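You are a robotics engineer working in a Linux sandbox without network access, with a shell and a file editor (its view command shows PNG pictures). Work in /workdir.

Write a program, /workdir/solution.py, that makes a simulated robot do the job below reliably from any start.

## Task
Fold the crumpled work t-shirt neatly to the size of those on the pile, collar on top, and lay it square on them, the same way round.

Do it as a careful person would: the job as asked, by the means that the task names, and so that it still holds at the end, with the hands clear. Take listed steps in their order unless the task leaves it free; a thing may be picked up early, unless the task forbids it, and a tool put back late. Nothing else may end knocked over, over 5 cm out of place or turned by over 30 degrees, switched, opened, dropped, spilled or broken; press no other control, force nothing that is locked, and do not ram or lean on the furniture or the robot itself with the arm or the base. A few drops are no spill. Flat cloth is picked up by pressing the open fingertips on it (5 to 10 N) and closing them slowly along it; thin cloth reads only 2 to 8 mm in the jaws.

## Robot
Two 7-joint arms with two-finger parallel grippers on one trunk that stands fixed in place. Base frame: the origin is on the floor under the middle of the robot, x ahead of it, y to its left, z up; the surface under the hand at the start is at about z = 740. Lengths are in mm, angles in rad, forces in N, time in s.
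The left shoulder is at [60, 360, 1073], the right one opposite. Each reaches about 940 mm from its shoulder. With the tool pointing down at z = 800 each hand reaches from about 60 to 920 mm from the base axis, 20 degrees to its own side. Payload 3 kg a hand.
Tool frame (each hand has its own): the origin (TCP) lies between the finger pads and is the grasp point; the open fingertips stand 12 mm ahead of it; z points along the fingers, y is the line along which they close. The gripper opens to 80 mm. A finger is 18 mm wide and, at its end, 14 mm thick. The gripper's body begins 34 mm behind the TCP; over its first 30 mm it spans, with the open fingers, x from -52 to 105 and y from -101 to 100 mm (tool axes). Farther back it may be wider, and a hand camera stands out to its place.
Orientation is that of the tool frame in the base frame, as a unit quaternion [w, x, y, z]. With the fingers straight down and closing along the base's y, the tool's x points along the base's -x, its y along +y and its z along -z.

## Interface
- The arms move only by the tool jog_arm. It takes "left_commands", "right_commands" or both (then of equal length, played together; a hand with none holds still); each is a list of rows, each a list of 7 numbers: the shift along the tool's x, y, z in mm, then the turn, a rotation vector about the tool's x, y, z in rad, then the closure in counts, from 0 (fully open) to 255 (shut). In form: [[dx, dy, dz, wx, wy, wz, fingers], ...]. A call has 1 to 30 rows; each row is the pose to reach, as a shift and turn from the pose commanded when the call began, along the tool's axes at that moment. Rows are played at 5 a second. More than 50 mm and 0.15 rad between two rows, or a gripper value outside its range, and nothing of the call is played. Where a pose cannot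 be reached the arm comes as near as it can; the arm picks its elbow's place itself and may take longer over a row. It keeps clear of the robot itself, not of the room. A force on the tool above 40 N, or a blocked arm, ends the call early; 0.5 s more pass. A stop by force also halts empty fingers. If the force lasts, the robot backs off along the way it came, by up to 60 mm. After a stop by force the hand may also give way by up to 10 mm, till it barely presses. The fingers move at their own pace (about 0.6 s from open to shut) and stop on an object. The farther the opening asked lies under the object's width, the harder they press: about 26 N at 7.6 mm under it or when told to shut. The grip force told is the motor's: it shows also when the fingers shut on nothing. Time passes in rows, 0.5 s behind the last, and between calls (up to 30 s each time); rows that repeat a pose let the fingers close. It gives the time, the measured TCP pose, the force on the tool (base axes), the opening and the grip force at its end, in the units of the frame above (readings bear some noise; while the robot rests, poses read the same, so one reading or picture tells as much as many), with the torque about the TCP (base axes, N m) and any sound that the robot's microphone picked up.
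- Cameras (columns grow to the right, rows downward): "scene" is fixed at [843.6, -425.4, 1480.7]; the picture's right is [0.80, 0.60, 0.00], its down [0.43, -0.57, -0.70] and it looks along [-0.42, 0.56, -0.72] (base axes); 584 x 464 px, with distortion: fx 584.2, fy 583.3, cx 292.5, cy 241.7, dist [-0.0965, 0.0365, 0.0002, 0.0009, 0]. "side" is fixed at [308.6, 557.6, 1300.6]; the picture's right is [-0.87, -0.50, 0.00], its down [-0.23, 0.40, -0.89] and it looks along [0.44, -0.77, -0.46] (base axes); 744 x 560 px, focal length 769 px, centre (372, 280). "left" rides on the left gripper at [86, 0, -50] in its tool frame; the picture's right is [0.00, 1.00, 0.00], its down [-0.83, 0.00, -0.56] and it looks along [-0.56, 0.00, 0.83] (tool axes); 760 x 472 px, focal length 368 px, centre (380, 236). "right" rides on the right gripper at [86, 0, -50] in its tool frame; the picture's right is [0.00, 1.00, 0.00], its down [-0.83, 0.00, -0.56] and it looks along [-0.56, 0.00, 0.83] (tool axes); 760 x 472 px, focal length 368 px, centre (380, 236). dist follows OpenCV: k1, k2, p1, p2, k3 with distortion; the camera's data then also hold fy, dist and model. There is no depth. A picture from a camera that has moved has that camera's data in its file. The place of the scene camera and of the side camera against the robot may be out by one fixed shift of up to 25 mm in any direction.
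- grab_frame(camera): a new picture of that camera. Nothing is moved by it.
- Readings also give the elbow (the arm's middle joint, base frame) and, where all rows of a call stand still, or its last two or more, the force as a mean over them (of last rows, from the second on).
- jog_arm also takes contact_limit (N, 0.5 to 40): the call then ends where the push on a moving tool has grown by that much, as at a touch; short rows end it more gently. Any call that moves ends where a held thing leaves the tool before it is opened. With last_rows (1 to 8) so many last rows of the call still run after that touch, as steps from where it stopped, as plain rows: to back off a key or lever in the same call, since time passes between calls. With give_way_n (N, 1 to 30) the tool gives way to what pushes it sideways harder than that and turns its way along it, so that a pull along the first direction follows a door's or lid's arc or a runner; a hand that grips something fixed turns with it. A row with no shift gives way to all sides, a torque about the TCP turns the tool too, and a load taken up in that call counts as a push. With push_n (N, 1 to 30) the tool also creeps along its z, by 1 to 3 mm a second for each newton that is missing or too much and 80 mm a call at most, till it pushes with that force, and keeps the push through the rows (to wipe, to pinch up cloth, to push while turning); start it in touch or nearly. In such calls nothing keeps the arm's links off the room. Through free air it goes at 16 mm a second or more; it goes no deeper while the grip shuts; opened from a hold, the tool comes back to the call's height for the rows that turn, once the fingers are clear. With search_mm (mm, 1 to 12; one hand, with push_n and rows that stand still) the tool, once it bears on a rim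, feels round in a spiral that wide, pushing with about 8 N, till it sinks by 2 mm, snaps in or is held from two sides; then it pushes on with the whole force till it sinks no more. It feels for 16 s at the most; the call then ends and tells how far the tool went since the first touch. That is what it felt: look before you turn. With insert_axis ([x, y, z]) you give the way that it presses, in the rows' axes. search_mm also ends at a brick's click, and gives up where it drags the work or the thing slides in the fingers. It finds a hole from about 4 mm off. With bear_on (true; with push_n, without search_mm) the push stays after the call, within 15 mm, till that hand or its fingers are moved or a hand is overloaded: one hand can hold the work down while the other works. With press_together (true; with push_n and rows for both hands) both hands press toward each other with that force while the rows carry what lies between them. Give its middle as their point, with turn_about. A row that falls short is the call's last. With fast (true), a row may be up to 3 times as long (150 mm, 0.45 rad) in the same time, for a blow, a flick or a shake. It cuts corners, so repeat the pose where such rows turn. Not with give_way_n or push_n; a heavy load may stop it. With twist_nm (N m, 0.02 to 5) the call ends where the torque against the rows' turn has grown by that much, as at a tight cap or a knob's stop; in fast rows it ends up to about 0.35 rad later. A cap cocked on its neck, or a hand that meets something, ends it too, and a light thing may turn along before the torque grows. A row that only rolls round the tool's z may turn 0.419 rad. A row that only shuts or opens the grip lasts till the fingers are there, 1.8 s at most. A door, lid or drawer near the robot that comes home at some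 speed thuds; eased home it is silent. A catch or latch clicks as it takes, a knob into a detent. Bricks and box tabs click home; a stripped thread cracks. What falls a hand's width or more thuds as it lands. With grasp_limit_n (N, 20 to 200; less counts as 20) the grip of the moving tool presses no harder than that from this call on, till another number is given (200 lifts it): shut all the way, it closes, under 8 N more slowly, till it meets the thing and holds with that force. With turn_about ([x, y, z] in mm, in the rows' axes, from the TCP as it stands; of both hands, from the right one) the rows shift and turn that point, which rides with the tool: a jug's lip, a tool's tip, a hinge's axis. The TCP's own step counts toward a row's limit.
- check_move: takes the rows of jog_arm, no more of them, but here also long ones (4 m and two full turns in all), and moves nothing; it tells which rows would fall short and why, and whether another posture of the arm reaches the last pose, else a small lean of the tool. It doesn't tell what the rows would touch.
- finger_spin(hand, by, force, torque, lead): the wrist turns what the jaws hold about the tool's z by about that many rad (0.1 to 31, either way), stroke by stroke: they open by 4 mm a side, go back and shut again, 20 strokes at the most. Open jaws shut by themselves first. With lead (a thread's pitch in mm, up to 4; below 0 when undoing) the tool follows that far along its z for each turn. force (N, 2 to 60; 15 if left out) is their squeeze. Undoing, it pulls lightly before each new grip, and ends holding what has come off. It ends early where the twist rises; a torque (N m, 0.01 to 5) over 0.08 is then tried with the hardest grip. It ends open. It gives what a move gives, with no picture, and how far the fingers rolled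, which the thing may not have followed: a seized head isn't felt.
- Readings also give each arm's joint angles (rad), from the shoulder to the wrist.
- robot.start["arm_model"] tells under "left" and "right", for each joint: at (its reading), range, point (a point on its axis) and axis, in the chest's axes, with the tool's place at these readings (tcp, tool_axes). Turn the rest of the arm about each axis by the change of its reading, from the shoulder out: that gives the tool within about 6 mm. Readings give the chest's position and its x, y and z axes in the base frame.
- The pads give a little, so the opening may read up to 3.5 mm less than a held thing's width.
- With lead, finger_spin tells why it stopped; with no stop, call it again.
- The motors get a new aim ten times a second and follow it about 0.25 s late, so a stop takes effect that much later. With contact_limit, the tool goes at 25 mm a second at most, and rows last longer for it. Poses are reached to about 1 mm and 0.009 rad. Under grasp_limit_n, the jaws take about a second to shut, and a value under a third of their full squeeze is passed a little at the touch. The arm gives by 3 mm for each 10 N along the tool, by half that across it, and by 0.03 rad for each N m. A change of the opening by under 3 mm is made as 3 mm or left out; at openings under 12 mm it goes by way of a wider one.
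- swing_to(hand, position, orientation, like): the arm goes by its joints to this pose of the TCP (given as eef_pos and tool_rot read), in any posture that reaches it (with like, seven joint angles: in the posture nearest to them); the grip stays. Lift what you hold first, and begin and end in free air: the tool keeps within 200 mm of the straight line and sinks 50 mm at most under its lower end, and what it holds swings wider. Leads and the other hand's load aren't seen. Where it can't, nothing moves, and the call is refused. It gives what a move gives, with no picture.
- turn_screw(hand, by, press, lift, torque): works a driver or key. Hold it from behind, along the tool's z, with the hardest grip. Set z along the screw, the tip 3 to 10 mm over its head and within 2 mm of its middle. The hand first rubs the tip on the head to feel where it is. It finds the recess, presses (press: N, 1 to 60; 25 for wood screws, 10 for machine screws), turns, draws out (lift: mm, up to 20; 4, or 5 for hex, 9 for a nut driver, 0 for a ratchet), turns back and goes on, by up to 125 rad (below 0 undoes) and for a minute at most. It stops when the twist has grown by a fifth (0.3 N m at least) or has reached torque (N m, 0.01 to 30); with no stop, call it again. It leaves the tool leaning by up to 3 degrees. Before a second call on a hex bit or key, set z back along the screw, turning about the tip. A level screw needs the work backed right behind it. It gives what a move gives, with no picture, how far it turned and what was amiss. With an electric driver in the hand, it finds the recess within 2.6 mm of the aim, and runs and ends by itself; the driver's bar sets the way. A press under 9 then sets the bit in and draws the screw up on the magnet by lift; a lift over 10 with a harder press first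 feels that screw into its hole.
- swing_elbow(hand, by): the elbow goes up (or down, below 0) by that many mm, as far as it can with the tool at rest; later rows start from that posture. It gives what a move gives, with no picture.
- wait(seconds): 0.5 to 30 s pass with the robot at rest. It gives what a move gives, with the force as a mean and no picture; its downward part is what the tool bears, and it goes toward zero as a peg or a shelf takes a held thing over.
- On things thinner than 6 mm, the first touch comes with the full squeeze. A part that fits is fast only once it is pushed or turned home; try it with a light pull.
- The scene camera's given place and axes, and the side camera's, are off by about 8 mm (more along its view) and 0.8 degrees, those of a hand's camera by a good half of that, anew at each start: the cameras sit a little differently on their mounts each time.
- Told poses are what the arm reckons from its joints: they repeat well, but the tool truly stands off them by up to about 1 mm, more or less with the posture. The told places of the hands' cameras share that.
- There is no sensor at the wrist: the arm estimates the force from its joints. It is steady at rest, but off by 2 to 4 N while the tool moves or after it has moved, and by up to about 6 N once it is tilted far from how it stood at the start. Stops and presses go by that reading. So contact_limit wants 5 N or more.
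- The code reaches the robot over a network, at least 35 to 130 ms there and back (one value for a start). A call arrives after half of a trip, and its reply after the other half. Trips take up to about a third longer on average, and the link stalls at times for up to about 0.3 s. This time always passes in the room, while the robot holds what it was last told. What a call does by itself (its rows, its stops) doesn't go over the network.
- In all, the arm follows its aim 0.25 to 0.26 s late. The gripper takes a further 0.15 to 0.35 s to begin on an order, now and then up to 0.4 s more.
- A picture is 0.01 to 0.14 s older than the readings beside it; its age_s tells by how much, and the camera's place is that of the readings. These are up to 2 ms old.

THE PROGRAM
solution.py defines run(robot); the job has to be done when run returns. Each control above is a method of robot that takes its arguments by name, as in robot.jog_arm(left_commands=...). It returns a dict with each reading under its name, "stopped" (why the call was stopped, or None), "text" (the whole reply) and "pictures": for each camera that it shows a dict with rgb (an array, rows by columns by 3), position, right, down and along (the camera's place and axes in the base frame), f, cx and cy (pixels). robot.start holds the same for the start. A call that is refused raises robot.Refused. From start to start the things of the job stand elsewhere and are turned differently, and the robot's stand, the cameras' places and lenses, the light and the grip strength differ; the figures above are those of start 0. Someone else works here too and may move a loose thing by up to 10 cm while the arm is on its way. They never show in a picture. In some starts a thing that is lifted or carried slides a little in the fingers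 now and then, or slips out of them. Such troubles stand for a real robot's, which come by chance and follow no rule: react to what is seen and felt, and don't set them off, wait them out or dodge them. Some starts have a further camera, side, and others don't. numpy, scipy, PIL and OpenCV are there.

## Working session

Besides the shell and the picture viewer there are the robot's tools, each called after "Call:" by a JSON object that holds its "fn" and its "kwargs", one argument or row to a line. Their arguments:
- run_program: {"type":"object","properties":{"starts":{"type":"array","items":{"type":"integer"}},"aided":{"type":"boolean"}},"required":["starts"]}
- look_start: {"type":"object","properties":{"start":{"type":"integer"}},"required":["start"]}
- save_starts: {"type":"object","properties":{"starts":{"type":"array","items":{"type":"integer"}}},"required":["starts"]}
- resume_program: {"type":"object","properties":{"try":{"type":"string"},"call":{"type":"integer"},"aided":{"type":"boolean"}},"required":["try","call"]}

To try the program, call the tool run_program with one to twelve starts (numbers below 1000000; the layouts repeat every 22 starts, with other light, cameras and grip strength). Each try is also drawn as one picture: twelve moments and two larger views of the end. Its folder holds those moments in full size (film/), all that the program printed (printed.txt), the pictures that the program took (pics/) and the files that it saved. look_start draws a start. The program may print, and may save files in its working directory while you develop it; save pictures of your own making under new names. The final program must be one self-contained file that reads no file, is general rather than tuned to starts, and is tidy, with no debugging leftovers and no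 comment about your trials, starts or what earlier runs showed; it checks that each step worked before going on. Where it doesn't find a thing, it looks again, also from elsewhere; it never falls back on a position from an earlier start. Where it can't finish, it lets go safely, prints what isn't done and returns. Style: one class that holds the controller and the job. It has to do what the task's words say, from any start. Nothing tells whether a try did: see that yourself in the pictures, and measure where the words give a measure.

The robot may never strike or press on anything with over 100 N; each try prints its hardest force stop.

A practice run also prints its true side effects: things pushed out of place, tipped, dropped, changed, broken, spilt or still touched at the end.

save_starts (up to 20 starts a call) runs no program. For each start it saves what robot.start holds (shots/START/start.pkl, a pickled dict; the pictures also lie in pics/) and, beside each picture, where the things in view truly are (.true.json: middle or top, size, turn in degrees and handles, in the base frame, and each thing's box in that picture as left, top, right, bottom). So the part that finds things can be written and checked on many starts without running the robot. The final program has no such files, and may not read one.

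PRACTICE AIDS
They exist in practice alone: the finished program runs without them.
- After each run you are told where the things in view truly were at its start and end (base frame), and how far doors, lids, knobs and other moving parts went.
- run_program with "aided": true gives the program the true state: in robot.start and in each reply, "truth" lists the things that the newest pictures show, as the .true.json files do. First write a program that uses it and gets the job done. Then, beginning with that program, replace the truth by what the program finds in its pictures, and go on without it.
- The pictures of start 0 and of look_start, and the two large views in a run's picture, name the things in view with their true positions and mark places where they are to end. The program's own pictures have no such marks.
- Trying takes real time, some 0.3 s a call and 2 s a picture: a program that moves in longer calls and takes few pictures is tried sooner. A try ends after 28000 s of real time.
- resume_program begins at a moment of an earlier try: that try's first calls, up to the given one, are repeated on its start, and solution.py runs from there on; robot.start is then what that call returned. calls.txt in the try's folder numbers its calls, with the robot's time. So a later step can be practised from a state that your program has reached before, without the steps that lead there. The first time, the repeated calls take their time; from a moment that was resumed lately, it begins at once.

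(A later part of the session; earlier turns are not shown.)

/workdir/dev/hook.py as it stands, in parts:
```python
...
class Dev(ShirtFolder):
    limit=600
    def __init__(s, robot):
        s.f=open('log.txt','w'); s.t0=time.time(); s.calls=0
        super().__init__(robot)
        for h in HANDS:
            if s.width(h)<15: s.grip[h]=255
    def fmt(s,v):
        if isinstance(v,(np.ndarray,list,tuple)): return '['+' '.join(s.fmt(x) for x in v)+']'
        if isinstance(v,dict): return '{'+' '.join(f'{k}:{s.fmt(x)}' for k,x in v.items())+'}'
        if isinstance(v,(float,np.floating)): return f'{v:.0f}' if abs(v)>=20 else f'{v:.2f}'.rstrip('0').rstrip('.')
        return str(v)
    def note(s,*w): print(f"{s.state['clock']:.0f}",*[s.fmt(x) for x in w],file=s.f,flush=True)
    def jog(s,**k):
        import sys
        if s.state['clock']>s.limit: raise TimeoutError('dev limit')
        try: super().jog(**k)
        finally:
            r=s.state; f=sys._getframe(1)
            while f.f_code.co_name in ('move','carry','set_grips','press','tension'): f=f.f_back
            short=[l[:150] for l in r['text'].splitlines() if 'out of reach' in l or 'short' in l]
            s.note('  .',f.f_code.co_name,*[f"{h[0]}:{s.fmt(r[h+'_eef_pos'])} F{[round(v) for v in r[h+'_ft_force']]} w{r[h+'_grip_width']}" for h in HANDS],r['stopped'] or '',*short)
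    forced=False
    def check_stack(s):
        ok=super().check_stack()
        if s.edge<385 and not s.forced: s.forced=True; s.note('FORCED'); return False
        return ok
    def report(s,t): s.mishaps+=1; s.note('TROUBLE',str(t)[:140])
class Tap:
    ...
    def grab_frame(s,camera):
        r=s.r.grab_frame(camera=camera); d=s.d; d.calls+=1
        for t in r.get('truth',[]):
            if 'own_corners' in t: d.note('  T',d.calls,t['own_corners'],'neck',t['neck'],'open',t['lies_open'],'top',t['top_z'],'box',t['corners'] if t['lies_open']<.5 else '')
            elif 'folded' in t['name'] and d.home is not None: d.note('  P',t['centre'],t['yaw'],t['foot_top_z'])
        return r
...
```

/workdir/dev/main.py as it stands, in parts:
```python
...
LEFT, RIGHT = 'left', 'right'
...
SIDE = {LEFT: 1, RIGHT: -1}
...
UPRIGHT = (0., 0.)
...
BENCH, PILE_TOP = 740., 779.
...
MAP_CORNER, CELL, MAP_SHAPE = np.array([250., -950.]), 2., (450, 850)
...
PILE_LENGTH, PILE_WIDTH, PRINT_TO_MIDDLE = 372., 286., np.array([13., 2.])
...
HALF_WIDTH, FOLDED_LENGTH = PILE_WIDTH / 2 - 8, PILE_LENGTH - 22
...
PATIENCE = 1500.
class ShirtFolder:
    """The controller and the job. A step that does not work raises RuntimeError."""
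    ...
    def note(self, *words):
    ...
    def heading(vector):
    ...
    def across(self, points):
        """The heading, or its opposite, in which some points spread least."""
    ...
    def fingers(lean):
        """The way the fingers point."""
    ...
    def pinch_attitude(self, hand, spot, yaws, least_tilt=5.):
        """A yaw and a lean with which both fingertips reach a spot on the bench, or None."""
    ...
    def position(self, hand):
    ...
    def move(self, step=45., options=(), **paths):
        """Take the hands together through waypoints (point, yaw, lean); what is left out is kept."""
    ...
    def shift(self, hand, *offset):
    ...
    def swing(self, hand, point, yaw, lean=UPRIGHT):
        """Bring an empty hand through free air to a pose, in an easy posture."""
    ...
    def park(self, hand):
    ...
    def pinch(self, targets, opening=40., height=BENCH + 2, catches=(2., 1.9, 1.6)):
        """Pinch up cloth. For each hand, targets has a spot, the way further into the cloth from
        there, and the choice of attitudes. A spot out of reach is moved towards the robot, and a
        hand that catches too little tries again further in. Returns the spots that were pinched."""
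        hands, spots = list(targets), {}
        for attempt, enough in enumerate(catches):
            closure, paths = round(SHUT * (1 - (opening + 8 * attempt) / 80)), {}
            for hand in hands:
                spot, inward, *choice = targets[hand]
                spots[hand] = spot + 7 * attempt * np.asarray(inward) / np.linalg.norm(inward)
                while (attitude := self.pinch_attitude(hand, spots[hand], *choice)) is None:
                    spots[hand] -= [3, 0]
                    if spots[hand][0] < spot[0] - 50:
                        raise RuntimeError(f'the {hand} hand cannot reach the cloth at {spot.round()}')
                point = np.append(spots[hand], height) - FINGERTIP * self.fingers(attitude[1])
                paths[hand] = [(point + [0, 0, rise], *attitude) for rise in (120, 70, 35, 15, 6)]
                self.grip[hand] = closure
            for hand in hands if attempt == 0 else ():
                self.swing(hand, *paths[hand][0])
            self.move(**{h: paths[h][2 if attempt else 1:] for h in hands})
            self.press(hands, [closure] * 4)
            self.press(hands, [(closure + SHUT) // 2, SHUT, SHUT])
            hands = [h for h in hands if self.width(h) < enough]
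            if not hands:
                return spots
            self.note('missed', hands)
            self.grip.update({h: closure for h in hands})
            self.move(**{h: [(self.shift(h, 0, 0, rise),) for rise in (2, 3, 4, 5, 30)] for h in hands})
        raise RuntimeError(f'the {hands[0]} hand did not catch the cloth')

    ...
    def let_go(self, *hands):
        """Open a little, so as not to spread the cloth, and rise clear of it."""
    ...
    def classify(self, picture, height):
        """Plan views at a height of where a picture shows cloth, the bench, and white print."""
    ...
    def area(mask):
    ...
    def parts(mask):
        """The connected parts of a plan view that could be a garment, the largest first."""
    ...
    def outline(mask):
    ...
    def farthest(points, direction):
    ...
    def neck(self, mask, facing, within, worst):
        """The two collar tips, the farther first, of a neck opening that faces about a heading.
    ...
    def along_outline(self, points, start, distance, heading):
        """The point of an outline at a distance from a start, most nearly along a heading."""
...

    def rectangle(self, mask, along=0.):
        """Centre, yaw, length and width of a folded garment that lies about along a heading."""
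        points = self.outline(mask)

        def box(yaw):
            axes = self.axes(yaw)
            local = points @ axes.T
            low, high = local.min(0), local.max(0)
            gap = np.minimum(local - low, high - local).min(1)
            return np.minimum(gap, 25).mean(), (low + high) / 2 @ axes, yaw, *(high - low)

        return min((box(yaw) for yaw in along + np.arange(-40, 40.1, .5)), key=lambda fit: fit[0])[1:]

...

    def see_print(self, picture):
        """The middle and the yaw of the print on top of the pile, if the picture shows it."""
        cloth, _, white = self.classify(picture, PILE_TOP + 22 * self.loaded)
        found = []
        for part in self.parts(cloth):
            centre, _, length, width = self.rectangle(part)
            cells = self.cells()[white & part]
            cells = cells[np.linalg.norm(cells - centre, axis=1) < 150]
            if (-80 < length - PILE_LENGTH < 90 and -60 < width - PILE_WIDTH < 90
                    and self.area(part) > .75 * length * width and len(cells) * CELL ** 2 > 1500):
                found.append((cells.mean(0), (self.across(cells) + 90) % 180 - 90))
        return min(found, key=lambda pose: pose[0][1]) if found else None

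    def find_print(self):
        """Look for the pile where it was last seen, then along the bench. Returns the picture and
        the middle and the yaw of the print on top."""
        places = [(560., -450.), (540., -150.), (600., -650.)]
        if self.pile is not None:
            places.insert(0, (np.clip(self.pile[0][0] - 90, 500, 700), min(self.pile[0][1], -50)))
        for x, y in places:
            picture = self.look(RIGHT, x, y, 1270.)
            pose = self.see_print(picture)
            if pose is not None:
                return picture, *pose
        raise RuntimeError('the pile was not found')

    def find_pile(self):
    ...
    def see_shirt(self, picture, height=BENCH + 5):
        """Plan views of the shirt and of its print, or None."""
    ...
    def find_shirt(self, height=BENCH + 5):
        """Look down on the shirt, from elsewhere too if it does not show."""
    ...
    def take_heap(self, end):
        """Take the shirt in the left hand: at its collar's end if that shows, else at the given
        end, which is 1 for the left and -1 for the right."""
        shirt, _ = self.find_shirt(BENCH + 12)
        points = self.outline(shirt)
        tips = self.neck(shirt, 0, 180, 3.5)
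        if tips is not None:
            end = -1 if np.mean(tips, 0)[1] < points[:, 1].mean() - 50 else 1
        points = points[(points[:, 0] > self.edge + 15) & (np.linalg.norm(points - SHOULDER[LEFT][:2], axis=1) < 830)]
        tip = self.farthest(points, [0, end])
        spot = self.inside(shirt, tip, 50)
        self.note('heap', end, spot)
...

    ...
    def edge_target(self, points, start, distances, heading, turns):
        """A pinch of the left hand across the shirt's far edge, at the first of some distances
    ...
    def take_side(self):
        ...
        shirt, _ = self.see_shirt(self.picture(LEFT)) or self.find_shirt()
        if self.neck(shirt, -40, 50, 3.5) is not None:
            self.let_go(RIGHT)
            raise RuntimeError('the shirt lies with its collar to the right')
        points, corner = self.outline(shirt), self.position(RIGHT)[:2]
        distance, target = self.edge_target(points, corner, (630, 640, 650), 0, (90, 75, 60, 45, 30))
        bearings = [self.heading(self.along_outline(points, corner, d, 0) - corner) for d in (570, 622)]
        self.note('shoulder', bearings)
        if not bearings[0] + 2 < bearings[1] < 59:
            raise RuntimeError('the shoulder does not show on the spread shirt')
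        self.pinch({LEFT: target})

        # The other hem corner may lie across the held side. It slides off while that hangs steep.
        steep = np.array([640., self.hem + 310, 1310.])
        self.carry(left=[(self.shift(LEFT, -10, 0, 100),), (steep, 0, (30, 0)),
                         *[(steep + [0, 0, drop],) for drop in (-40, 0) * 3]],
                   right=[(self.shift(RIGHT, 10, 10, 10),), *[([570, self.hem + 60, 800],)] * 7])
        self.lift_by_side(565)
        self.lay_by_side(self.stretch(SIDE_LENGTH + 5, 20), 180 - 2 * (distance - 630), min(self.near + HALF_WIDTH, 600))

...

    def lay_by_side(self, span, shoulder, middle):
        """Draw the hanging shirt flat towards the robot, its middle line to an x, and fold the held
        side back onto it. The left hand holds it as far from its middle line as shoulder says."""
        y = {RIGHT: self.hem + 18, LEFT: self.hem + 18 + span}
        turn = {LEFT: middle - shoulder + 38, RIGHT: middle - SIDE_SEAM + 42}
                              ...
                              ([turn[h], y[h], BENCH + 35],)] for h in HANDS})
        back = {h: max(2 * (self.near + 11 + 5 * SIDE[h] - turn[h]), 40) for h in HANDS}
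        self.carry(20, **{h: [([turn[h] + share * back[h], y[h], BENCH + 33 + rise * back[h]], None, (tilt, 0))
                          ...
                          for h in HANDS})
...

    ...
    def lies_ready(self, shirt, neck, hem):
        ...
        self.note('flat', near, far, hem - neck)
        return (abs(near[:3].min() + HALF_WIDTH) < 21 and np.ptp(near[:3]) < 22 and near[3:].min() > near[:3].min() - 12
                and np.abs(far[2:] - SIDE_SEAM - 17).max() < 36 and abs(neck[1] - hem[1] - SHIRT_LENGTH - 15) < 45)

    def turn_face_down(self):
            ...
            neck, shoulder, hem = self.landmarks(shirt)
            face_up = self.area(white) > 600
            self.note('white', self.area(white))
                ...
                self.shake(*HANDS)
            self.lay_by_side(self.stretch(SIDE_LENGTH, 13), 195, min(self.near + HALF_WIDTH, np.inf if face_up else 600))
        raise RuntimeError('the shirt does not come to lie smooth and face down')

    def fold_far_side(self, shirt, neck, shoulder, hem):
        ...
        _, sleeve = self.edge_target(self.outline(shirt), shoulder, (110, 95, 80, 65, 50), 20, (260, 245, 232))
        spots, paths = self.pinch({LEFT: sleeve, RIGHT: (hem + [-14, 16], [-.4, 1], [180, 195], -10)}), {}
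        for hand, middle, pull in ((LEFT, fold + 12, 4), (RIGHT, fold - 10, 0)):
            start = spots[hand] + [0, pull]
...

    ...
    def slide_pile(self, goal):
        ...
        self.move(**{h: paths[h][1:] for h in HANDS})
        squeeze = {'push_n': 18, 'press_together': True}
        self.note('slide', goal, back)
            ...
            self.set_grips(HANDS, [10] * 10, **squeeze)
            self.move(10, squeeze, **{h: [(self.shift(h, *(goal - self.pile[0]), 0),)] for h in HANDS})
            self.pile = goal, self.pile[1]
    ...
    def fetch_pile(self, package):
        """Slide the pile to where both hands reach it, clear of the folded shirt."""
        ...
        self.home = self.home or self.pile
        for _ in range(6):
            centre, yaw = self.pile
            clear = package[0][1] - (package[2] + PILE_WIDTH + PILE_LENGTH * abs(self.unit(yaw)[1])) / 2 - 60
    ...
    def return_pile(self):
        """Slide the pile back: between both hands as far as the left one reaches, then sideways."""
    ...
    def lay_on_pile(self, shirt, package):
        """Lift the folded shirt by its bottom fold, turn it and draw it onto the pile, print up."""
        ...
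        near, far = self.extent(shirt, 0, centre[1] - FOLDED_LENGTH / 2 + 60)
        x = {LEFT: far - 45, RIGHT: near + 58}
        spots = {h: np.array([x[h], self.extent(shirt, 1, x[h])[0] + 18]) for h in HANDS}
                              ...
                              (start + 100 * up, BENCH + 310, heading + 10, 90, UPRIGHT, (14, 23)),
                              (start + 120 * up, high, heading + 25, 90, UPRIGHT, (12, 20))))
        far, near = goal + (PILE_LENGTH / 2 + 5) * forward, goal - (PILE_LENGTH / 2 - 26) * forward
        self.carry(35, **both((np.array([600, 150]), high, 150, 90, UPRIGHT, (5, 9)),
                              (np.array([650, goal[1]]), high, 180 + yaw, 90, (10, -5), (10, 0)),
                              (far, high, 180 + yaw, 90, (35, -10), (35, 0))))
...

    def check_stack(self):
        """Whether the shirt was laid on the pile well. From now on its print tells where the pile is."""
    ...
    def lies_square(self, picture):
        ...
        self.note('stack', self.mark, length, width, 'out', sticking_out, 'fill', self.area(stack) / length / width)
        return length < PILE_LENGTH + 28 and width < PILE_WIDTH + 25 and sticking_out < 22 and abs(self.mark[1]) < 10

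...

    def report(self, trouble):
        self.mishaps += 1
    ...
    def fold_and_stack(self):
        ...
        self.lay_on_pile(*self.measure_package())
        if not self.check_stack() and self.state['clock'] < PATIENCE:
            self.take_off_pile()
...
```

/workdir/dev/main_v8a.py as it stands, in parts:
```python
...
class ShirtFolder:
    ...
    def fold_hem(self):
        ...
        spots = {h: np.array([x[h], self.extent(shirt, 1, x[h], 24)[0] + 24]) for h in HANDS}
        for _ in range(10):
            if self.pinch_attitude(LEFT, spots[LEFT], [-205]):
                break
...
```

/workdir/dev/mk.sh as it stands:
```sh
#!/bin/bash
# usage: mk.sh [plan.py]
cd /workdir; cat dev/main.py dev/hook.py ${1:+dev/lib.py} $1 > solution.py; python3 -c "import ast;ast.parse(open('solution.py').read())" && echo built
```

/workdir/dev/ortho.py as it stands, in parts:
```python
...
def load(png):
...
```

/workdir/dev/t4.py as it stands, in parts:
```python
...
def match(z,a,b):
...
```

View /workdir/tmp/v.png

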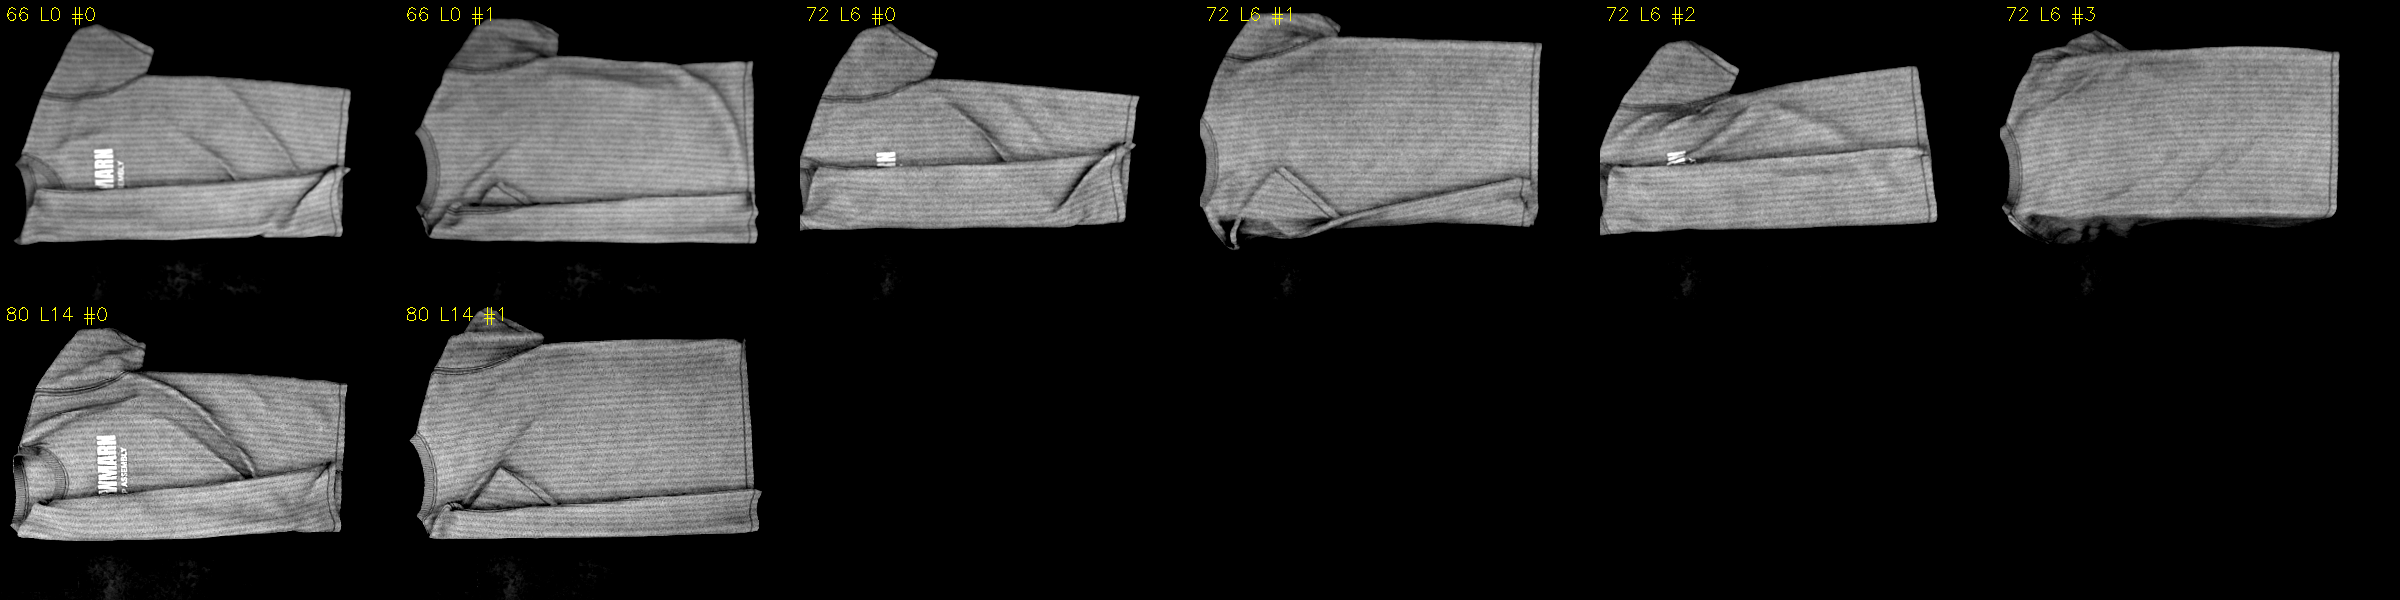

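```bash
cd /workdir; python3 - <<'E'
p='dev/main.py'; s=open(p).read()
def rep(a,b):
    global s
    assert s.count(a)==1,(s.count(a),a)
    s=s.replace(a,b)
rep('''        if self.neck(shirt, -40, 50, 3.5) is not None:
            self.let_go(RIGHT)
            raise RuntimeError('the shirt lies with its collar to the right')
        points, corner = self.outline(shirt), self.position(RIGHT)[:2]
''','''        points, corner = self.outline(shirt), self.position(RIGHT)[:2]
        if np.ptp(self.bearings(points, self.farthest(points, [-1, 1]), (130, 220, 310, 400))) < 5:
            self.let_go(RIGHT)
            self.take_heap(-1)
            raise RuntimeError('the shirt lies with its hem to the left')
''')
rep('''        bearings = [self.heading(self.along_outline(points, corner, d, 0) - corner) for d in (570, 622)]
        self.note('shoulder', bearings)
        if not bearings[0] + 2 < bearings[1] < 59:
''','''        bearings = self.bearings(points, corner, (570, 622))
        self.note('shoulder', bearings, self.heading(-target[1]))
        if not (bearings[0] + 2 < bearings[1] < 73 and 0 < self.heading(-target[1]) < 55):
''')
rep('''    def rectangle(self''','''    def bearings(self, points, start, distances):
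        """The headings from a start to the far side of an outline, at some distances."""
        return [self.heading(self.along_outline(points, start, distance, 0) - start) for distance in distances]

    def rectangle(self''')
rep('''        shirt, _ = self.find_shirt(BENCH + 12)
        points = self.outline(shirt)
        tips = self.neck(shirt, 0, 180, 3.5)
        if tips is not None:
            end = -1 if np.mean(tips, 0)[1] < points[:, 1].mean() - 50 else 1
''','''        shirt, _ = self.find_shirt(BENCH + 12)
        points = self.outline(shirt)
''')
rep('''"""Take the shirt in the left hand: at its collar's end if that shows, else at the given
        end, which is 1 for the left and -1 for the right."""''','''"""Take the shirt in the left hand at one end, which is 1 for the left and -1 for the right."""''')
rep('''180 - 2 * (distance - 630), min(self.near + HALF_WIDTH, 600))''','''180 - 2 * (distance - 630), False)''')
rep('''    def lay_by_side(self, span, shoulder, middle):
        """Draw the hanging shirt flat towards the robot, its middle line to an x, and fold the held
        side back onto it. The left hand holds it as far from its middle line as shoulder says."""
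''','''    def lay_by_side(self, span, shoulder, final):
        """Draw the hanging shirt flat towards the robot, and fold the held side back onto it. The
        left hand holds it as far from its middle line as shoulder says. Unless this fold is to be
        the final one, it may be wider, so that the far side stays within easy reach."""
        middle = self.near + (HALF_WIDTH if final else np.clip(600 - self.near, 58, HALF_WIDTH))
''')
rep('''195, min(self.near + HALF_WIDTH, np.inf if face_up else 600))''','''195, face_up)''')
rep("face_up = self.area(white) > 600","face_up = self.area(white) > 200")
rep("self.near + 11 + 5 * SIDE[h] - turn[h]","self.near + 14 + 9 * SIDE[h] - turn[h]")
rep("near[3:].min() > near[:3].min() - 12","near[3:].min() > near[:3].min() - 16")
rep("return (abs(near[:3].min() + HALF_WIDTH) < 21","return (abs(near[:3].min() + HALF_WIDTH - 3) < 21")
rep("((LEFT, fold + 12, 4), (RIGHT, fold - 10, 0))","((LEFT, fold + 8, 4), (RIGHT, fold - 12, 0))")
rep("if spots[hand][0] < spot[0] - 50:","if spots[hand][0] < spot[0] - 70:")
rep("RIGHT: (hem + [-14, 16], [-.4, 1], [180, 195], -10)})","RIGHT: (hem + [-14, 16], [-.4, 1], [180, 198], -10)})")
rep('''        for _ in range(6):
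            ahead, left''','''        for _ in range(10):
            ahead, left''')
rep('''        for _ in range(6):
            centre, yaw = self.pile''','''        for _ in range(8):
            centre, yaw = self.pile''')
rep("(start + 120 * up, high, heading + 25, 90, UPRIGHT, (12, 20))))","(start + 115 * up, high, heading + 30, 90, (0, -5), (12, 27))))")
rep("(np.array([600, 150]), high, 150, 90, UPRIGHT, (5, 9)),","(np.array([610, 150]), high, 155, 90, (0, -5), (5, 13)),")
rep("(np.array([650, goal[1]]), high, 180 + yaw, 90, (10, -5), (10, 0)),","(np.array([650, goal[1]]), high, 180 + yaw, 90, (10, -7), (10, 3)),")
rep("x = {LEFT: far - 45, RIGHT: near + 58}","x = {LEFT: far - 45, RIGHT: min(near + 58, far - 45 - 160)}")
open(p,'w').write(s)
E
grep -n "self.neck(" dev/main.py
cat > dev/t10.py <<'E'
import sys,glob,re; sys.path.insert(0,'/workdir/dev')
from ortho import *
import main as M
f=M.ShirtFolder.__new__(M.ShirtFolder); f.note=lambda *w: None
for run in sys.argv[1].split(','):
  for d in sorted(glob.glob(f'/workdir/runs/{run}_start*')):
    L=open(d+'/log.txt').read().splitlines()
    fs=[x for x in sorted(glob.glob(d+'/pics/*.png'),key=lambda f:int(f.split('/')[-1].split('_')[0])) if '/000_' not in x]
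    last=''
    for l in L:
        m=re.match(r'\d+   T (\d+)',l)
        if m:
            n=int(m[1])
            if 'let_go' in last and 'lay_diag' in prev:
                try:
                    shirt,_=f.see_shirt(load(fs[n-1])); P=f.outline(shirt)
                    b=f.bearings(P,f.farthest(P,[-1,1]),(130,220,310,400))
                    nk=re.search(r'neck \[\S+ (\S+)',l)[1]
                    print(d[-11:],l.split()[0],np.round(b),'ptp %.0f'%np.ptp(b),'neck y',nk, '  <<<' if float(nk)<150 else '')
                except Exception as e: print(d[-11:],l.split()[0],'ERR',e)
                last=''
        m=re.match(r'\d+ pile \[\[(\S+) (\S+)\] (\S+)\]',l)
        if m: f.pile=np.array([float(m[1]),float(m[2])]),float(m[3])
        if re.match(r'\d+   \. ',l):
            if 'let_go' not in l: prev=l
            last=l
E
python3 dev/t10.py 066,067,068,069,070,071,073,074 2>&1 | awk '{ok=($0 ~ /<<</)} {match($0,/ptp [0-9]+/); v=substr($0,RSTART+4,RLENGTH-4)+0; if(ok||v<9) print; else n++} END{print n" others"}'; python3 dev/at.py 073 'shoulder*' 4 2 350 1100 -350 750 745 72
```

```text
651:        points, tips, neck = self.outline(shirt), self.neck(shirt, 90, 30, 4.), None
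066_start22 554 [-19. -22. -24. -26.] ptp 7 neck y -19   <<<
066_start22 595 [10.  2. -3. -4.] ptp 14 neck y -59   <<<
066_start22 646 [ -1. -36. -56. -57.] ptp 56 neck y -35   <<<
066_start22 691 [  2. -11. -20. -26.] ptp 28 neck y -15   <<<
066_start22 745 [ -6.  -8. -14. -21.] ptp 15 neck y -41   <<<
066_start28 294 [-32. -36. -38. -33.] ptp 6 neck y 49   <<<
066_start28 573 [-29. -31. -34. -35.] ptp 6 neck y -39   <<<
066_start28 614 [ 15. -22. -45. -42.] ptp 59 neck y -84   <<<
066_start28 667 [-21. -29. -34. -43.] ptp 22 neck y -42   <<<
066_start28 710 [-27. -34. -42. -46.] ptp 19 neck y -24   <<<
066_start29 565 [-22. -27. -30. -33.] ptp 11 neck y -150   <<<
066_start29 605 [-13. -20. -23. -25.] ptp 12 neck y -156   <<<
066_start29 664 [-26. -30. -32. -34.] ptp 7 neck y -148   <<<
066_start29 702 [12.  6.  4.  1.] ptp 11 neck y -150   <<<
066_start29 763 [-27. -28. -28. -29.] ptp 2 neck y -158   <<<
066_start30 541 [-32. -35. -37. -34.] ptp 5 neck y -42   <<<
066_start32 747 [-39. -40. -39. -31.] ptp 8 neck y 30   <<<
066_start33 270 [-39. -38. -38. -39.] ptp 2 neck y 507 
066_start33 485 [-31. -32. -33. -33.] ptp 2 neck y -86   <<<
066_start33 525 [16. 13. 10.  8.] ptp 8 neck y -164   <<<
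066_start33 685 [-31. -34. -30. -35.] ptp 5 neck y 482 
066_start36 418 [-30. -33. -34. -32.] ptp 4 neck y 103   <<<
066_start40 358 [-34. -35. -36. -32.] ptp 4 neck y -56   <<<
066_start41 549 [-31. -36. -37. -37.] ptp 6 neck y -76   <<<
071_start50 638 [-21. -26. -28. -30.] ptp 8 neck y -65   <<<
073_start76 516 [-21. -21. -26. -28.] ptp 7 neck y 404 
074_start73 566 [-35. -36. -36. -29.] ptp 7 neck y -40   <<<
074_start75 602 [-29. -27. -26. -25.] ptp 4 neck y -118   <<<
111 others
3
```

View /workdir/tmp/v.png

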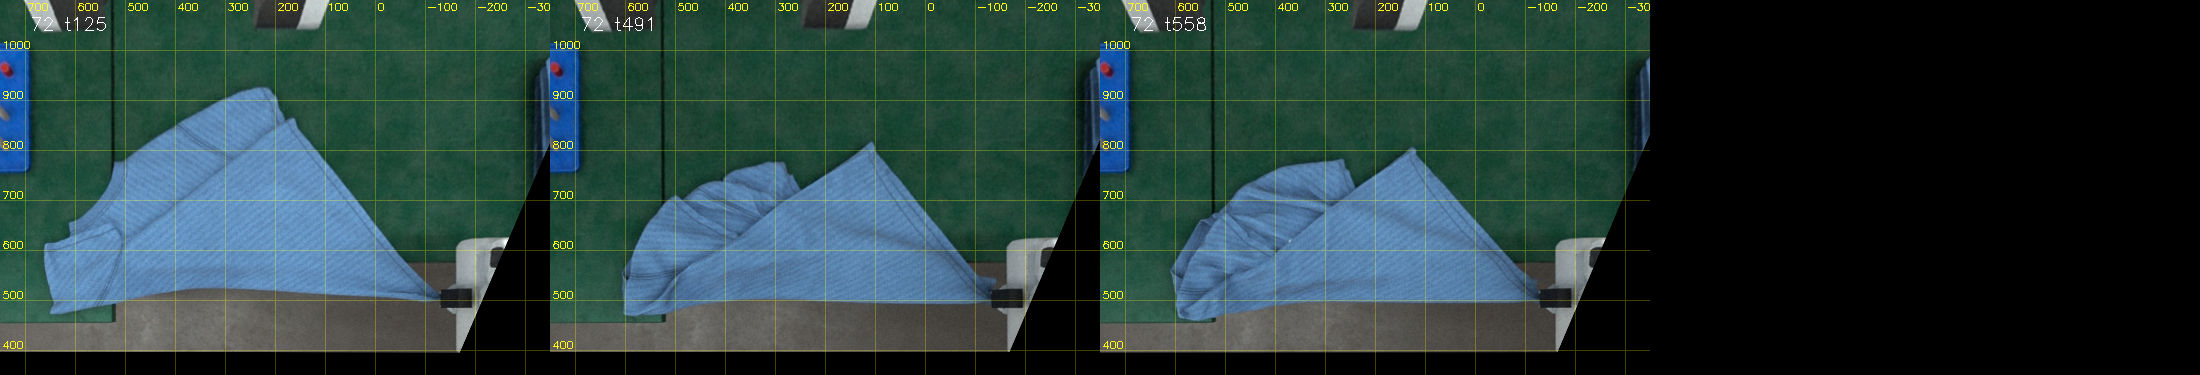

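```bash
cd /workdir; python3 - <<'E'
p='dev/main.py'; s=open(p).read()
a=s.index("        if np.ptp(self.bearings(points, self.farthest"); b=s.index("        self.pinch({LEFT: target})")
s=s[:a]+'''        distance, target = self.edge_target(points, corner, (630, 640, 650), 0, (90, 75, 60, 45, 30))
        inner, outer = self.bearings(points, corner, (570, 622))
        shoulder_shows = inner + 2 < outer < 73 and 0 < self.heading(-target[1]) < 55
        straight_left = np.ptp(self.bearings(points, self.farthest(points, [-1, 1]), (130, 220, 310, 400))) < 9
        self.note('shoulder', inner, outer, self.heading(-target[1]), straight_left)
        if self.neck(shirt, -40, 50, 3.5) is not None or (straight_left and not shoulder_shows):
            self.let_go(RIGHT)
            self.take_heap(-1)
            raise RuntimeError('the shirt lies with its hem to the left')
        if not shoulder_shows:
            raise RuntimeError('the shoulder does not show on the spread shirt')
'''+s[b:]
open(p,'w').write(s)
E
cat > dev/p_dry.py <<'E'
def plan(d):
    d.limit=1e4
    d.find_pile(); d.edge=380.; d.near=440.; d.hem=-200.
    home=d.pile
    # pile slides
    import types
    d.fetch_pile((np.array([600.,330.]),90,356,274))
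    # dry carry
    real_pinch=d.pinch
    def pinch(targets,*a):
        spots={}
        for h,(spot,inw,*choice) in targets.items():
            att=d.pinch_attitude(h,spot,*choice); spots[h]=spot
            p=np.append(spot,BENCH+8)-12*d.fingers(att[1])
            d.swing(h,p+[0,0,120],*att)
        d.move(**{h:[(d.shift(h,0,0,-60),)] for h in targets})
        return spots
    d.pinch=pinch
    n=[0]
    def carry(step=45.,**paths):
        n[0]+=1
        if n[0]%3==0: raise KeyError
        d.move(step,**{h:[(np.append(w[0][:2],max(w[0][2],860)),*w[1:]) for w in P] for h,P in paths.items()})
    d.carry=carry
    k=int(abs(home[0][0]*7+home[0][1]*13))%3
    for cx,cy,w,hd in [((600,323,250,90),(660,370,262,90),(560,320,250,92)),((593,319,250,88),(690,420,262,90),(600,350,250,93)),((620,330,250,90),(570,355,250,90),(650,360,250,87))][k]:
        cells=d.cells(); mask=(abs(cells[...,0]-cx)<w/2)&(abs(cells[...,1]-cy)<177)
        d.note('TEST',cx,cy,w,hd); n[0]=0
        try: d.lay_on_pile(mask,(np.array([cx,cy],float),hd))
        except KeyError: d.note('PASS')
        except RuntimeError as e: d.note('FAIL',e)
        d.pinch=pinch
        d.park(RIGHT); d.park(LEFT)
    d.pinch=real_pinch
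    d.return_pile()
E
sed -i 's/min(near + 58, far - 45 - 160)/min(near + 58, far - 45 - GRIP_SPAN)/' dev/main.py; sed -i 's/^CAMERA = .*/&\nGRIP_SPAN = 160./' dev/main.py; dev/mk.sh dev/p_dry.py; sed -i 's/^GRIP_SPAN = 160./GRIP_SPAN = 148./' solution.py
```

```text
built
```

Call:
{"fn": "run_program", "kwargs": {
  "starts": [68,70,86,120],
  "aided": true
}}

```text
start 68: the program ran to its end; ended at 35 s after 18 calls; force stops 0; side effects: work pile was pushed out of place; picture: runs/075_start68/film.png
truly, at the start (base frame, mm): blue work t-shirt middle [705.0, 102.0, 752.0], its own corners (two of the hem, then the upper outer ends) [[606.0, -140.0, 741.0], [776.0, -46.0, 742.0], [801.0, 241.0, 744.0], [642.0, -99.0, 741.0]], the middle of its top edge [834.0, 214.0, 742.0], 33% lying open
truly, at the end (base frame, mm): blue work t-shirt middle [705.0, 134.0, 760.0], its own corners (two of the hem, then the upper outer ends) [[595.0, 16.0, 777.0], [780.0, 20.0, 758.0], [801.0, 241.0, 744.0], [641.0, 20.0, 788.0]], the middle of its top edge [834.0, 214.0, 742.0], 23% lying open
EXC 35 RuntimeError('the pile was not found')

start 70: the program ran to its end; ended at 60 s after 32 calls; force stops 0; side effects: work pile was pushed out of place; picture: runs/075_start70/film.png
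truly, at the start (base frame, mm): blue work t-shirt middle [663.0, 115.0, 752.0], its own corners (two of the hem, then the upper outer ends) [[605.0, -140.0, 741.0], [758.0, -20.0, 742.0], [735.0, 267.0, 744.0], [634.0, -94.0, 741.0]], the middle of its top edge [771.0, 246.0, 742.0], 33% lying open; folded work t-shirt middle [713.0, -377.0, 769.0], turned -90.0 degrees; folded work t-shirt middle [719.0, -386.0, 749.0], turned -93.0 degrees
truly, at the end (base frame, mm): blue work t-shirt middle [654.0, 151.0, 758.0], its own corners (two of the hem, then the upper outer ends) [[573.0, 17.0, 756.0], [751.0, 39.0, 756.0], [735.0, 267.0, 744.0], [613.0, 20.0, 750.0]], the middle of its top edge [771.0, 247.0, 742.0], 23% lying open
EXC 60 RuntimeError('the pile was not found')

start 86: the program ran to its end; ended at 38 s after 18 calls; force stops 0; side effects: work pile was pushed out of place; picture: runs/075_start86/film.png
truly, at the start (base frame, mm): blue work t-shirt middle [666.0, 77.0, 752.0], its own corners (two of the hem, then the upper outer ends) [[603.0, -177.0, 741.0], [758.0, -59.0, 742.0], [741.0, 228.0, 744.0], [633.0, -131.0, 741.0]], the middle of its top edge [777.0, 206.0, 742.0], 33% lying open; folded work t-shirt middle [778.0, -446.0, 769.0], turned -85.0 degrees; folded work t-shirt middle [783.0, -449.0, 749.0], turned -88.0 degrees
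truly, at the end (base frame, mm): blue work t-shirt middle [662.0, 115.0, 761.0], its own corners (two of the hem, then the upper outer ends) [[572.0, -4.0, 783.0], [754.0, 1.0, 754.0], [741.0, 228.0, 744.0], [616.0, 7.0, 792.0]], the middle of its top edge [777.0, 207.0, 742.0], 22% lying open
EXC 38 RuntimeError('the pile was not found')

start 120: the program ran to its end; ended at 44 s after 18 calls; force stops 0; side effects: work pile was pushed out of place; work pile was pushed out of place; picture: runs/075_start120/film.png
truly, at the start (base frame, mm): blue work t-shirt middle [702.0, -96.0, 752.0], its own corners (two of the hem, then the upper outer ends) [[687.0, -358.0, 741.0], [818.0, -214.0, 742.0], [748.0, 66.0, 744.0], [708.0, -307.0, 741.0]], the middle of its top edge [788.0, 51.0, 742.0], 33% lying open
truly, at the end (base frame, mm): blue work t-shirt middle [724.0, 63.0, 764.0], its own corners (two of the hem, then the upper outer ends) [[836.0, 186.0, 762.0], [846.0, -4.0, 768.0], [748.0, 67.0, 743.0], [773.0, 102.0, 790.0]], the middle of its top edge [788.0, 53.0, 742.0], 19% lying open
EXC 44 RuntimeError('the pile was not found')
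```

```bash
cd /workdir; for d in runs/075_*; do echo == $d; grep -E 'TEST|PASS|FAIL|jam|meet|held|Error|returned' $d/log.txt | cut -c1-260; done
```

```text
== runs/075_start120
    raise RuntimeError('the pile was not found')
RuntimeError: the pile was not found
== runs/075_start68
    raise RuntimeError('the pile was not found')
RuntimeError: the pile was not found
== runs/075_start70
    raise RuntimeError('the pile was not found')
RuntimeError: the pile was not found
== runs/075_start86
    raise RuntimeError('the pile was not found')
RuntimeError: the pile was not found
```

```bash
cd /workdir; python3 - <<'E'
p='dev/main.py'; s=open(p).read()
a=s.index("    def see_print"); b=s.index("    def find_print")
s=s[:a]+'''    def see_print(self, picture):
        """The middle and the yaw of the print on top of the pile, if the picture shows it. Where
        the shirt touches the pile and hides its outline, the print is sought near its last place."""
        cloth, _, white = self.classify(picture, PILE_TOP + 22 * self.loaded)
        centres = []
        for part in self.parts(cloth):
            centre, _, length, width = self.rectangle(part)
            if -80 < length - PILE_LENGTH < 90 and -60 < width - PILE_WIDTH < 90 and self.area(part) > .75 * length * width:
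                centres.append(centre)
        white = self.cells()[white]
        for centre in sorted(centres, key=lambda centre: centre[1]) + ([self.pile[0]] if self.pile else []):
            cells = white[np.linalg.norm(white - centre, axis=1) < 150]
            if len(cells) * CELL ** 2 > 1500:
                cells = white[np.linalg.norm(white - cells.mean(0), axis=1) < 140]
                return cells.mean(0), (self.across(cells) + 90) % 180 - 90
        return None

'''+s[b:]
s=s.replace("{'push_n': 18, 'press_together': True}","{'push_n': 14, 'press_together': True}").replace("self.move(10, squeeze,","self.move(7, squeeze,")
open(p,'w').write(s)
p='dev/p_dry.py'; s=open(p).read()
s=s.replace("    d.fetch_pile((np.array([600.,330.]),90,356,274))\n","    d.pile=(np.array([690.,-128.]),home[1])\n").replace("    d.return_pile()\n","").replace("max(w[0][2],860)","max(w[0][2],880)").replace("-60),)]","-20),)]").replace("p+[0,0,120]","p+[0,0,130]")
open(p,'w').write(s)
E
dev/mk.sh dev/p_dry.py; sed -i 's/^GRIP_SPAN = 160./GRIP_SPAN = 150./' solution.py
```

```text
built
```

Call:
{"fn": "run_program", "kwargs": {
  "starts": [68,70,86,120,81,75],
  "aided": true
}}

```text
start 68: the program ran to its end; ended at 85 s after 27 calls; force stops 0; side effects: none; picture: runs/076_start68/film.png
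truly, at the start (base frame, mm): blue work t-shirt middle [705.0, 102.0, 752.0], its own corners (two of the hem, then the upper outer ends) [[606.0, -140.0, 741.0], [776.0, -46.0, 742.0], [801.0, 241.0, 744.0], [642.0, -99.0, 741.0]], the middle of its top edge [834.0, 214.0, 742.0], 33% lying open
truly, at the end (base frame, mm): blue work t-shirt middle [705.0, 102.0, 752.0], its own corners (two of the hem, then the upper outer ends) [[606.0, -140.0, 741.0], [776.0, -46.0, 742.0], [801.0, 241.0, 744.0], [642.0, -99.0, 741.0]], the middle of its top edge [834.0, 214.0, 742.0], 33% lying open
ok 85 52

start 70: the program ran to its end; ended at 85 s after 27 calls; force stops 0; side effects: none; picture: runs/076_start70/film.png
truly, at the start (base frame, mm): blue work t-shirt middle [663.0, 115.0, 752.0], its own corners (two of the hem, then the upper outer ends) [[605.0, -140.0, 741.0], [758.0, -20.0, 742.0], [735.0, 267.0, 744.0], [634.0, -94.0, 741.0]], the middle of its top edge [771.0, 246.0, 742.0], 33% lying open; folded work t-shirt middle [713.0, -377.0, 769.0], turned -90.0 degrees; folded work t-shirt middle [719.0, -386.0, 749.0], turned -93.0 degrees
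truly, at the end (base frame, mm): blue work t-shirt middle [663.0, 115.0, 752.0], its own corners (two of the hem, then the upper outer ends) [[605.0, -140.0, 741.0], [758.0, -20.0, 742.0], [735.0, 267.0, 744.0], [634.0, -94.0, 741.0]], the middle of its top edge [771.0, 246.0, 742.0], 33% lying open
ok 85 56

start 86: the program ran to its end; ended at 84 s after 27 calls; force stops 0; side effects: none; picture: runs/076_start86/film.png
truly, at the start (base frame, mm): blue work t-shirt middle [666.0, 77.0, 752.0], its own corners (two of the hem, then the upper outer ends) [[603.0, -177.0, 741.0], [758.0, -59.0, 742.0], [741.0, 228.0, 744.0], [633.0, -131.0, 741.0]], the middle of its top edge [777.0, 206.0, 742.0], 33% lying open; folded work t-shirt middle [778.0, -446.0, 769.0], turned -85.0 degrees; folded work t-shirt middle [783.0, -449.0, 749.0], turned -88.0 degrees
truly, at the end (base frame, mm): blue work t-shirt middle [666.0, 77.0, 752.0], its own corners (two of the hem, then the upper outer ends) [[603.0, -177.0, 741.0], [758.0, -59.0, 742.0], [741.0, 228.0, 744.0], [633.0, -131.0, 741.0]], the middle of its top edge [777.0, 206.0, 742.0], 33% lying open
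ok 84 56

start 120: the program ran to its end; ended at 81 s after 27 calls; force stops 0; side effects: none; picture: runs/076_start120/film.png
truly, at the start (base frame, mm): blue work t-shirt middle [702.0, -96.0, 752.0], its own corners (two of the hem, then the upper outer ends) [[687.0, -358.0, 741.0], [818.0, -214.0, 742.0], [748.0, 66.0, 744.0], [708.0, -307.0, 741.0]], the middle of its top edge [788.0, 51.0, 742.0], 33% lying open
truly, at the end (base frame, mm): blue work t-shirt middle [702.0, -96.0, 752.0], its own corners (two of the hem, then the upper outer ends) [[687.0, -358.0, 741.0], [818.0, -214.0, 742.0], [748.0, 66.0, 744.0], [708.0, -307.0, 741.0]], the middle of its top edge [788.0, 51.0, 742.0], 33% lying open
ok 80 48

start 81: the program ran to its end; ended at 81 s after 27 calls; force stops 0; side effects: none; picture: runs/076_start81/film.png
truly, at the start (base frame, mm): blue work t-shirt middle [655.0, 116.0, 752.0], its own corners (two of the hem, then the upper outer ends) [[566.0, -131.0, 741.0], [732.0, -29.0, 742.0], [744.0, 258.0, 744.0], [601.0, -88.0, 741.0]], the middle of its top edge [778.0, 233.0, 742.0], 33% lying open; folded work t-shirt middle [800.0, -410.0, 769.0], turned -82.0 degrees; folded work t-shirt middle [805.0, -410.0, 749.0], turned -85.0 degrees
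truly, at the end (base frame, mm): blue work t-shirt middle [655.0, 116.0, 752.0], its own corners (two of the hem, then the upper outer ends) [[566.0, -131.0, 741.0], [732.0, -29.0, 742.0], [744.0, 258.0, 744.0], [601.0, -88.0, 741.0]], the middle of its top edge [778.0, 233.0, 742.0], 33% lying open
ok 81 48

start 75: the program ran to its end; ended at 85 s after 27 calls; force stops 0; side effects: none; picture: runs/076_start75/film.png
truly, at the start (base frame, mm): blue work t-shirt middle [555.0, 139.0, 752.0], its own corners (two of the hem, then the upper outer ends) [[475.0, -110.0, 741.0], [637.0, -3.0, 742.0], [639.0, 285.0, 744.0], [508.0, -66.0, 741.0]], the middle of its top edge [674.0, 261.0, 742.0], 33% lying open; folded work t-shirt middle [684.0, -398.0, 769.0], turned -96.0 degrees; folded work t-shirt middle [687.0, -412.0, 749.0], turned -99.0 degrees
truly, at the end (base frame, mm): blue work t-shirt middle [555.0, 139.0, 752.0], its own corners (two of the hem, then the upper outer ends) [[475.0, -110.0, 741.0], [637.0, -3.0, 742.0], [639.0, 285.0, 744.0], [508.0, -66.0, 741.0]], the middle of its top edge [674.0, 261.0, 742.0], 33% lying open
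ok 85 51
```

```bash
cd /workdir; for d in runs/076_*; do echo == $d; grep -E 'TEST|PASS|FAIL|jam|meet|Error|returned' $d/log.txt | cut -c1-260; done
```

```text
== runs/076_start120
5 TEST 600 323 250 90
24 PASS
31 TEST 660 370 262 90
49 PASS
56 TEST 560 320 250 92
74 PASS
== runs/076_start68
5 TEST 620 330 250 90
26 PASS
32 TEST 570 355 250 90
52 PASS
58 TEST 650 360 250 87
78 PASS
== runs/076_start70
5 TEST 620 330 250 90
26 PASS
32 TEST 570 355 250 90
52 PASS
59 TEST 650 360 250 87
79 PASS
== runs/076_start75
4 TEST 600 323 250 90
25 PASS
32 TEST 660 370 262 90
52 PASS
59 TEST 560 320 250 92
78 PASS
== runs/076_start81
4 TEST 600 323 250 90
23 PASS
29 TEST 660 370 262 90
48 PASS
55 TEST 560 320 250 92
74 PASS
== runs/076_start86
5 TEST 620 330 250 90
24 PASS
30 TEST 570 355 250 90
50 PASS
56 TEST 650 360 250 87
78 PASS
```

```bash
cd /workdir; python3 - <<'E'
p='dev/hook.py'; s=open(p).read()
a=s.index("    def check_stack"); b=s.index("    def report")
s=s[:a]+"""    def take_heap(s,end):
        if s.edge<383 and not s.forced: s.forced=True; s.note('FORCED'); end=-1
        super().take_heap(end)
"""+s[b:]
s=s.replace("limit=600","limit=570").replace("        for t in r.get('truth',[]):","        if not any('own_corners' in t for t in r.get('truth',[])): d.note('  G',d.calls)\n        for t in r.get('truth',[]):")
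open(p,'w').write(s)
p='dev/main.py'; s=open(p).read()
s=s.replace("if not self.check_stack() and self.state['clock'] < PATIENCE:","if not self.check_stack() and self.state['clock'] < PATIENCE - 400:")
s=s.replace("width < PILE_WIDTH + 25","width < PILE_WIDTH + 22")
open(p,'w').write(s)
E
cp dev/main.py dev/main_v10.py; dev/mk.sh; grep -n "GRIP_SPAN =" solution.py; grep -n "rect\|z=\|ortho(" dev/fin.py | head
```

```text
built
29:GRIP_SPAN = 160.
12:    im=ortho(load(f),790,res,box)[:,:,::-1].copy(); h,w=im.shape[:2]
```

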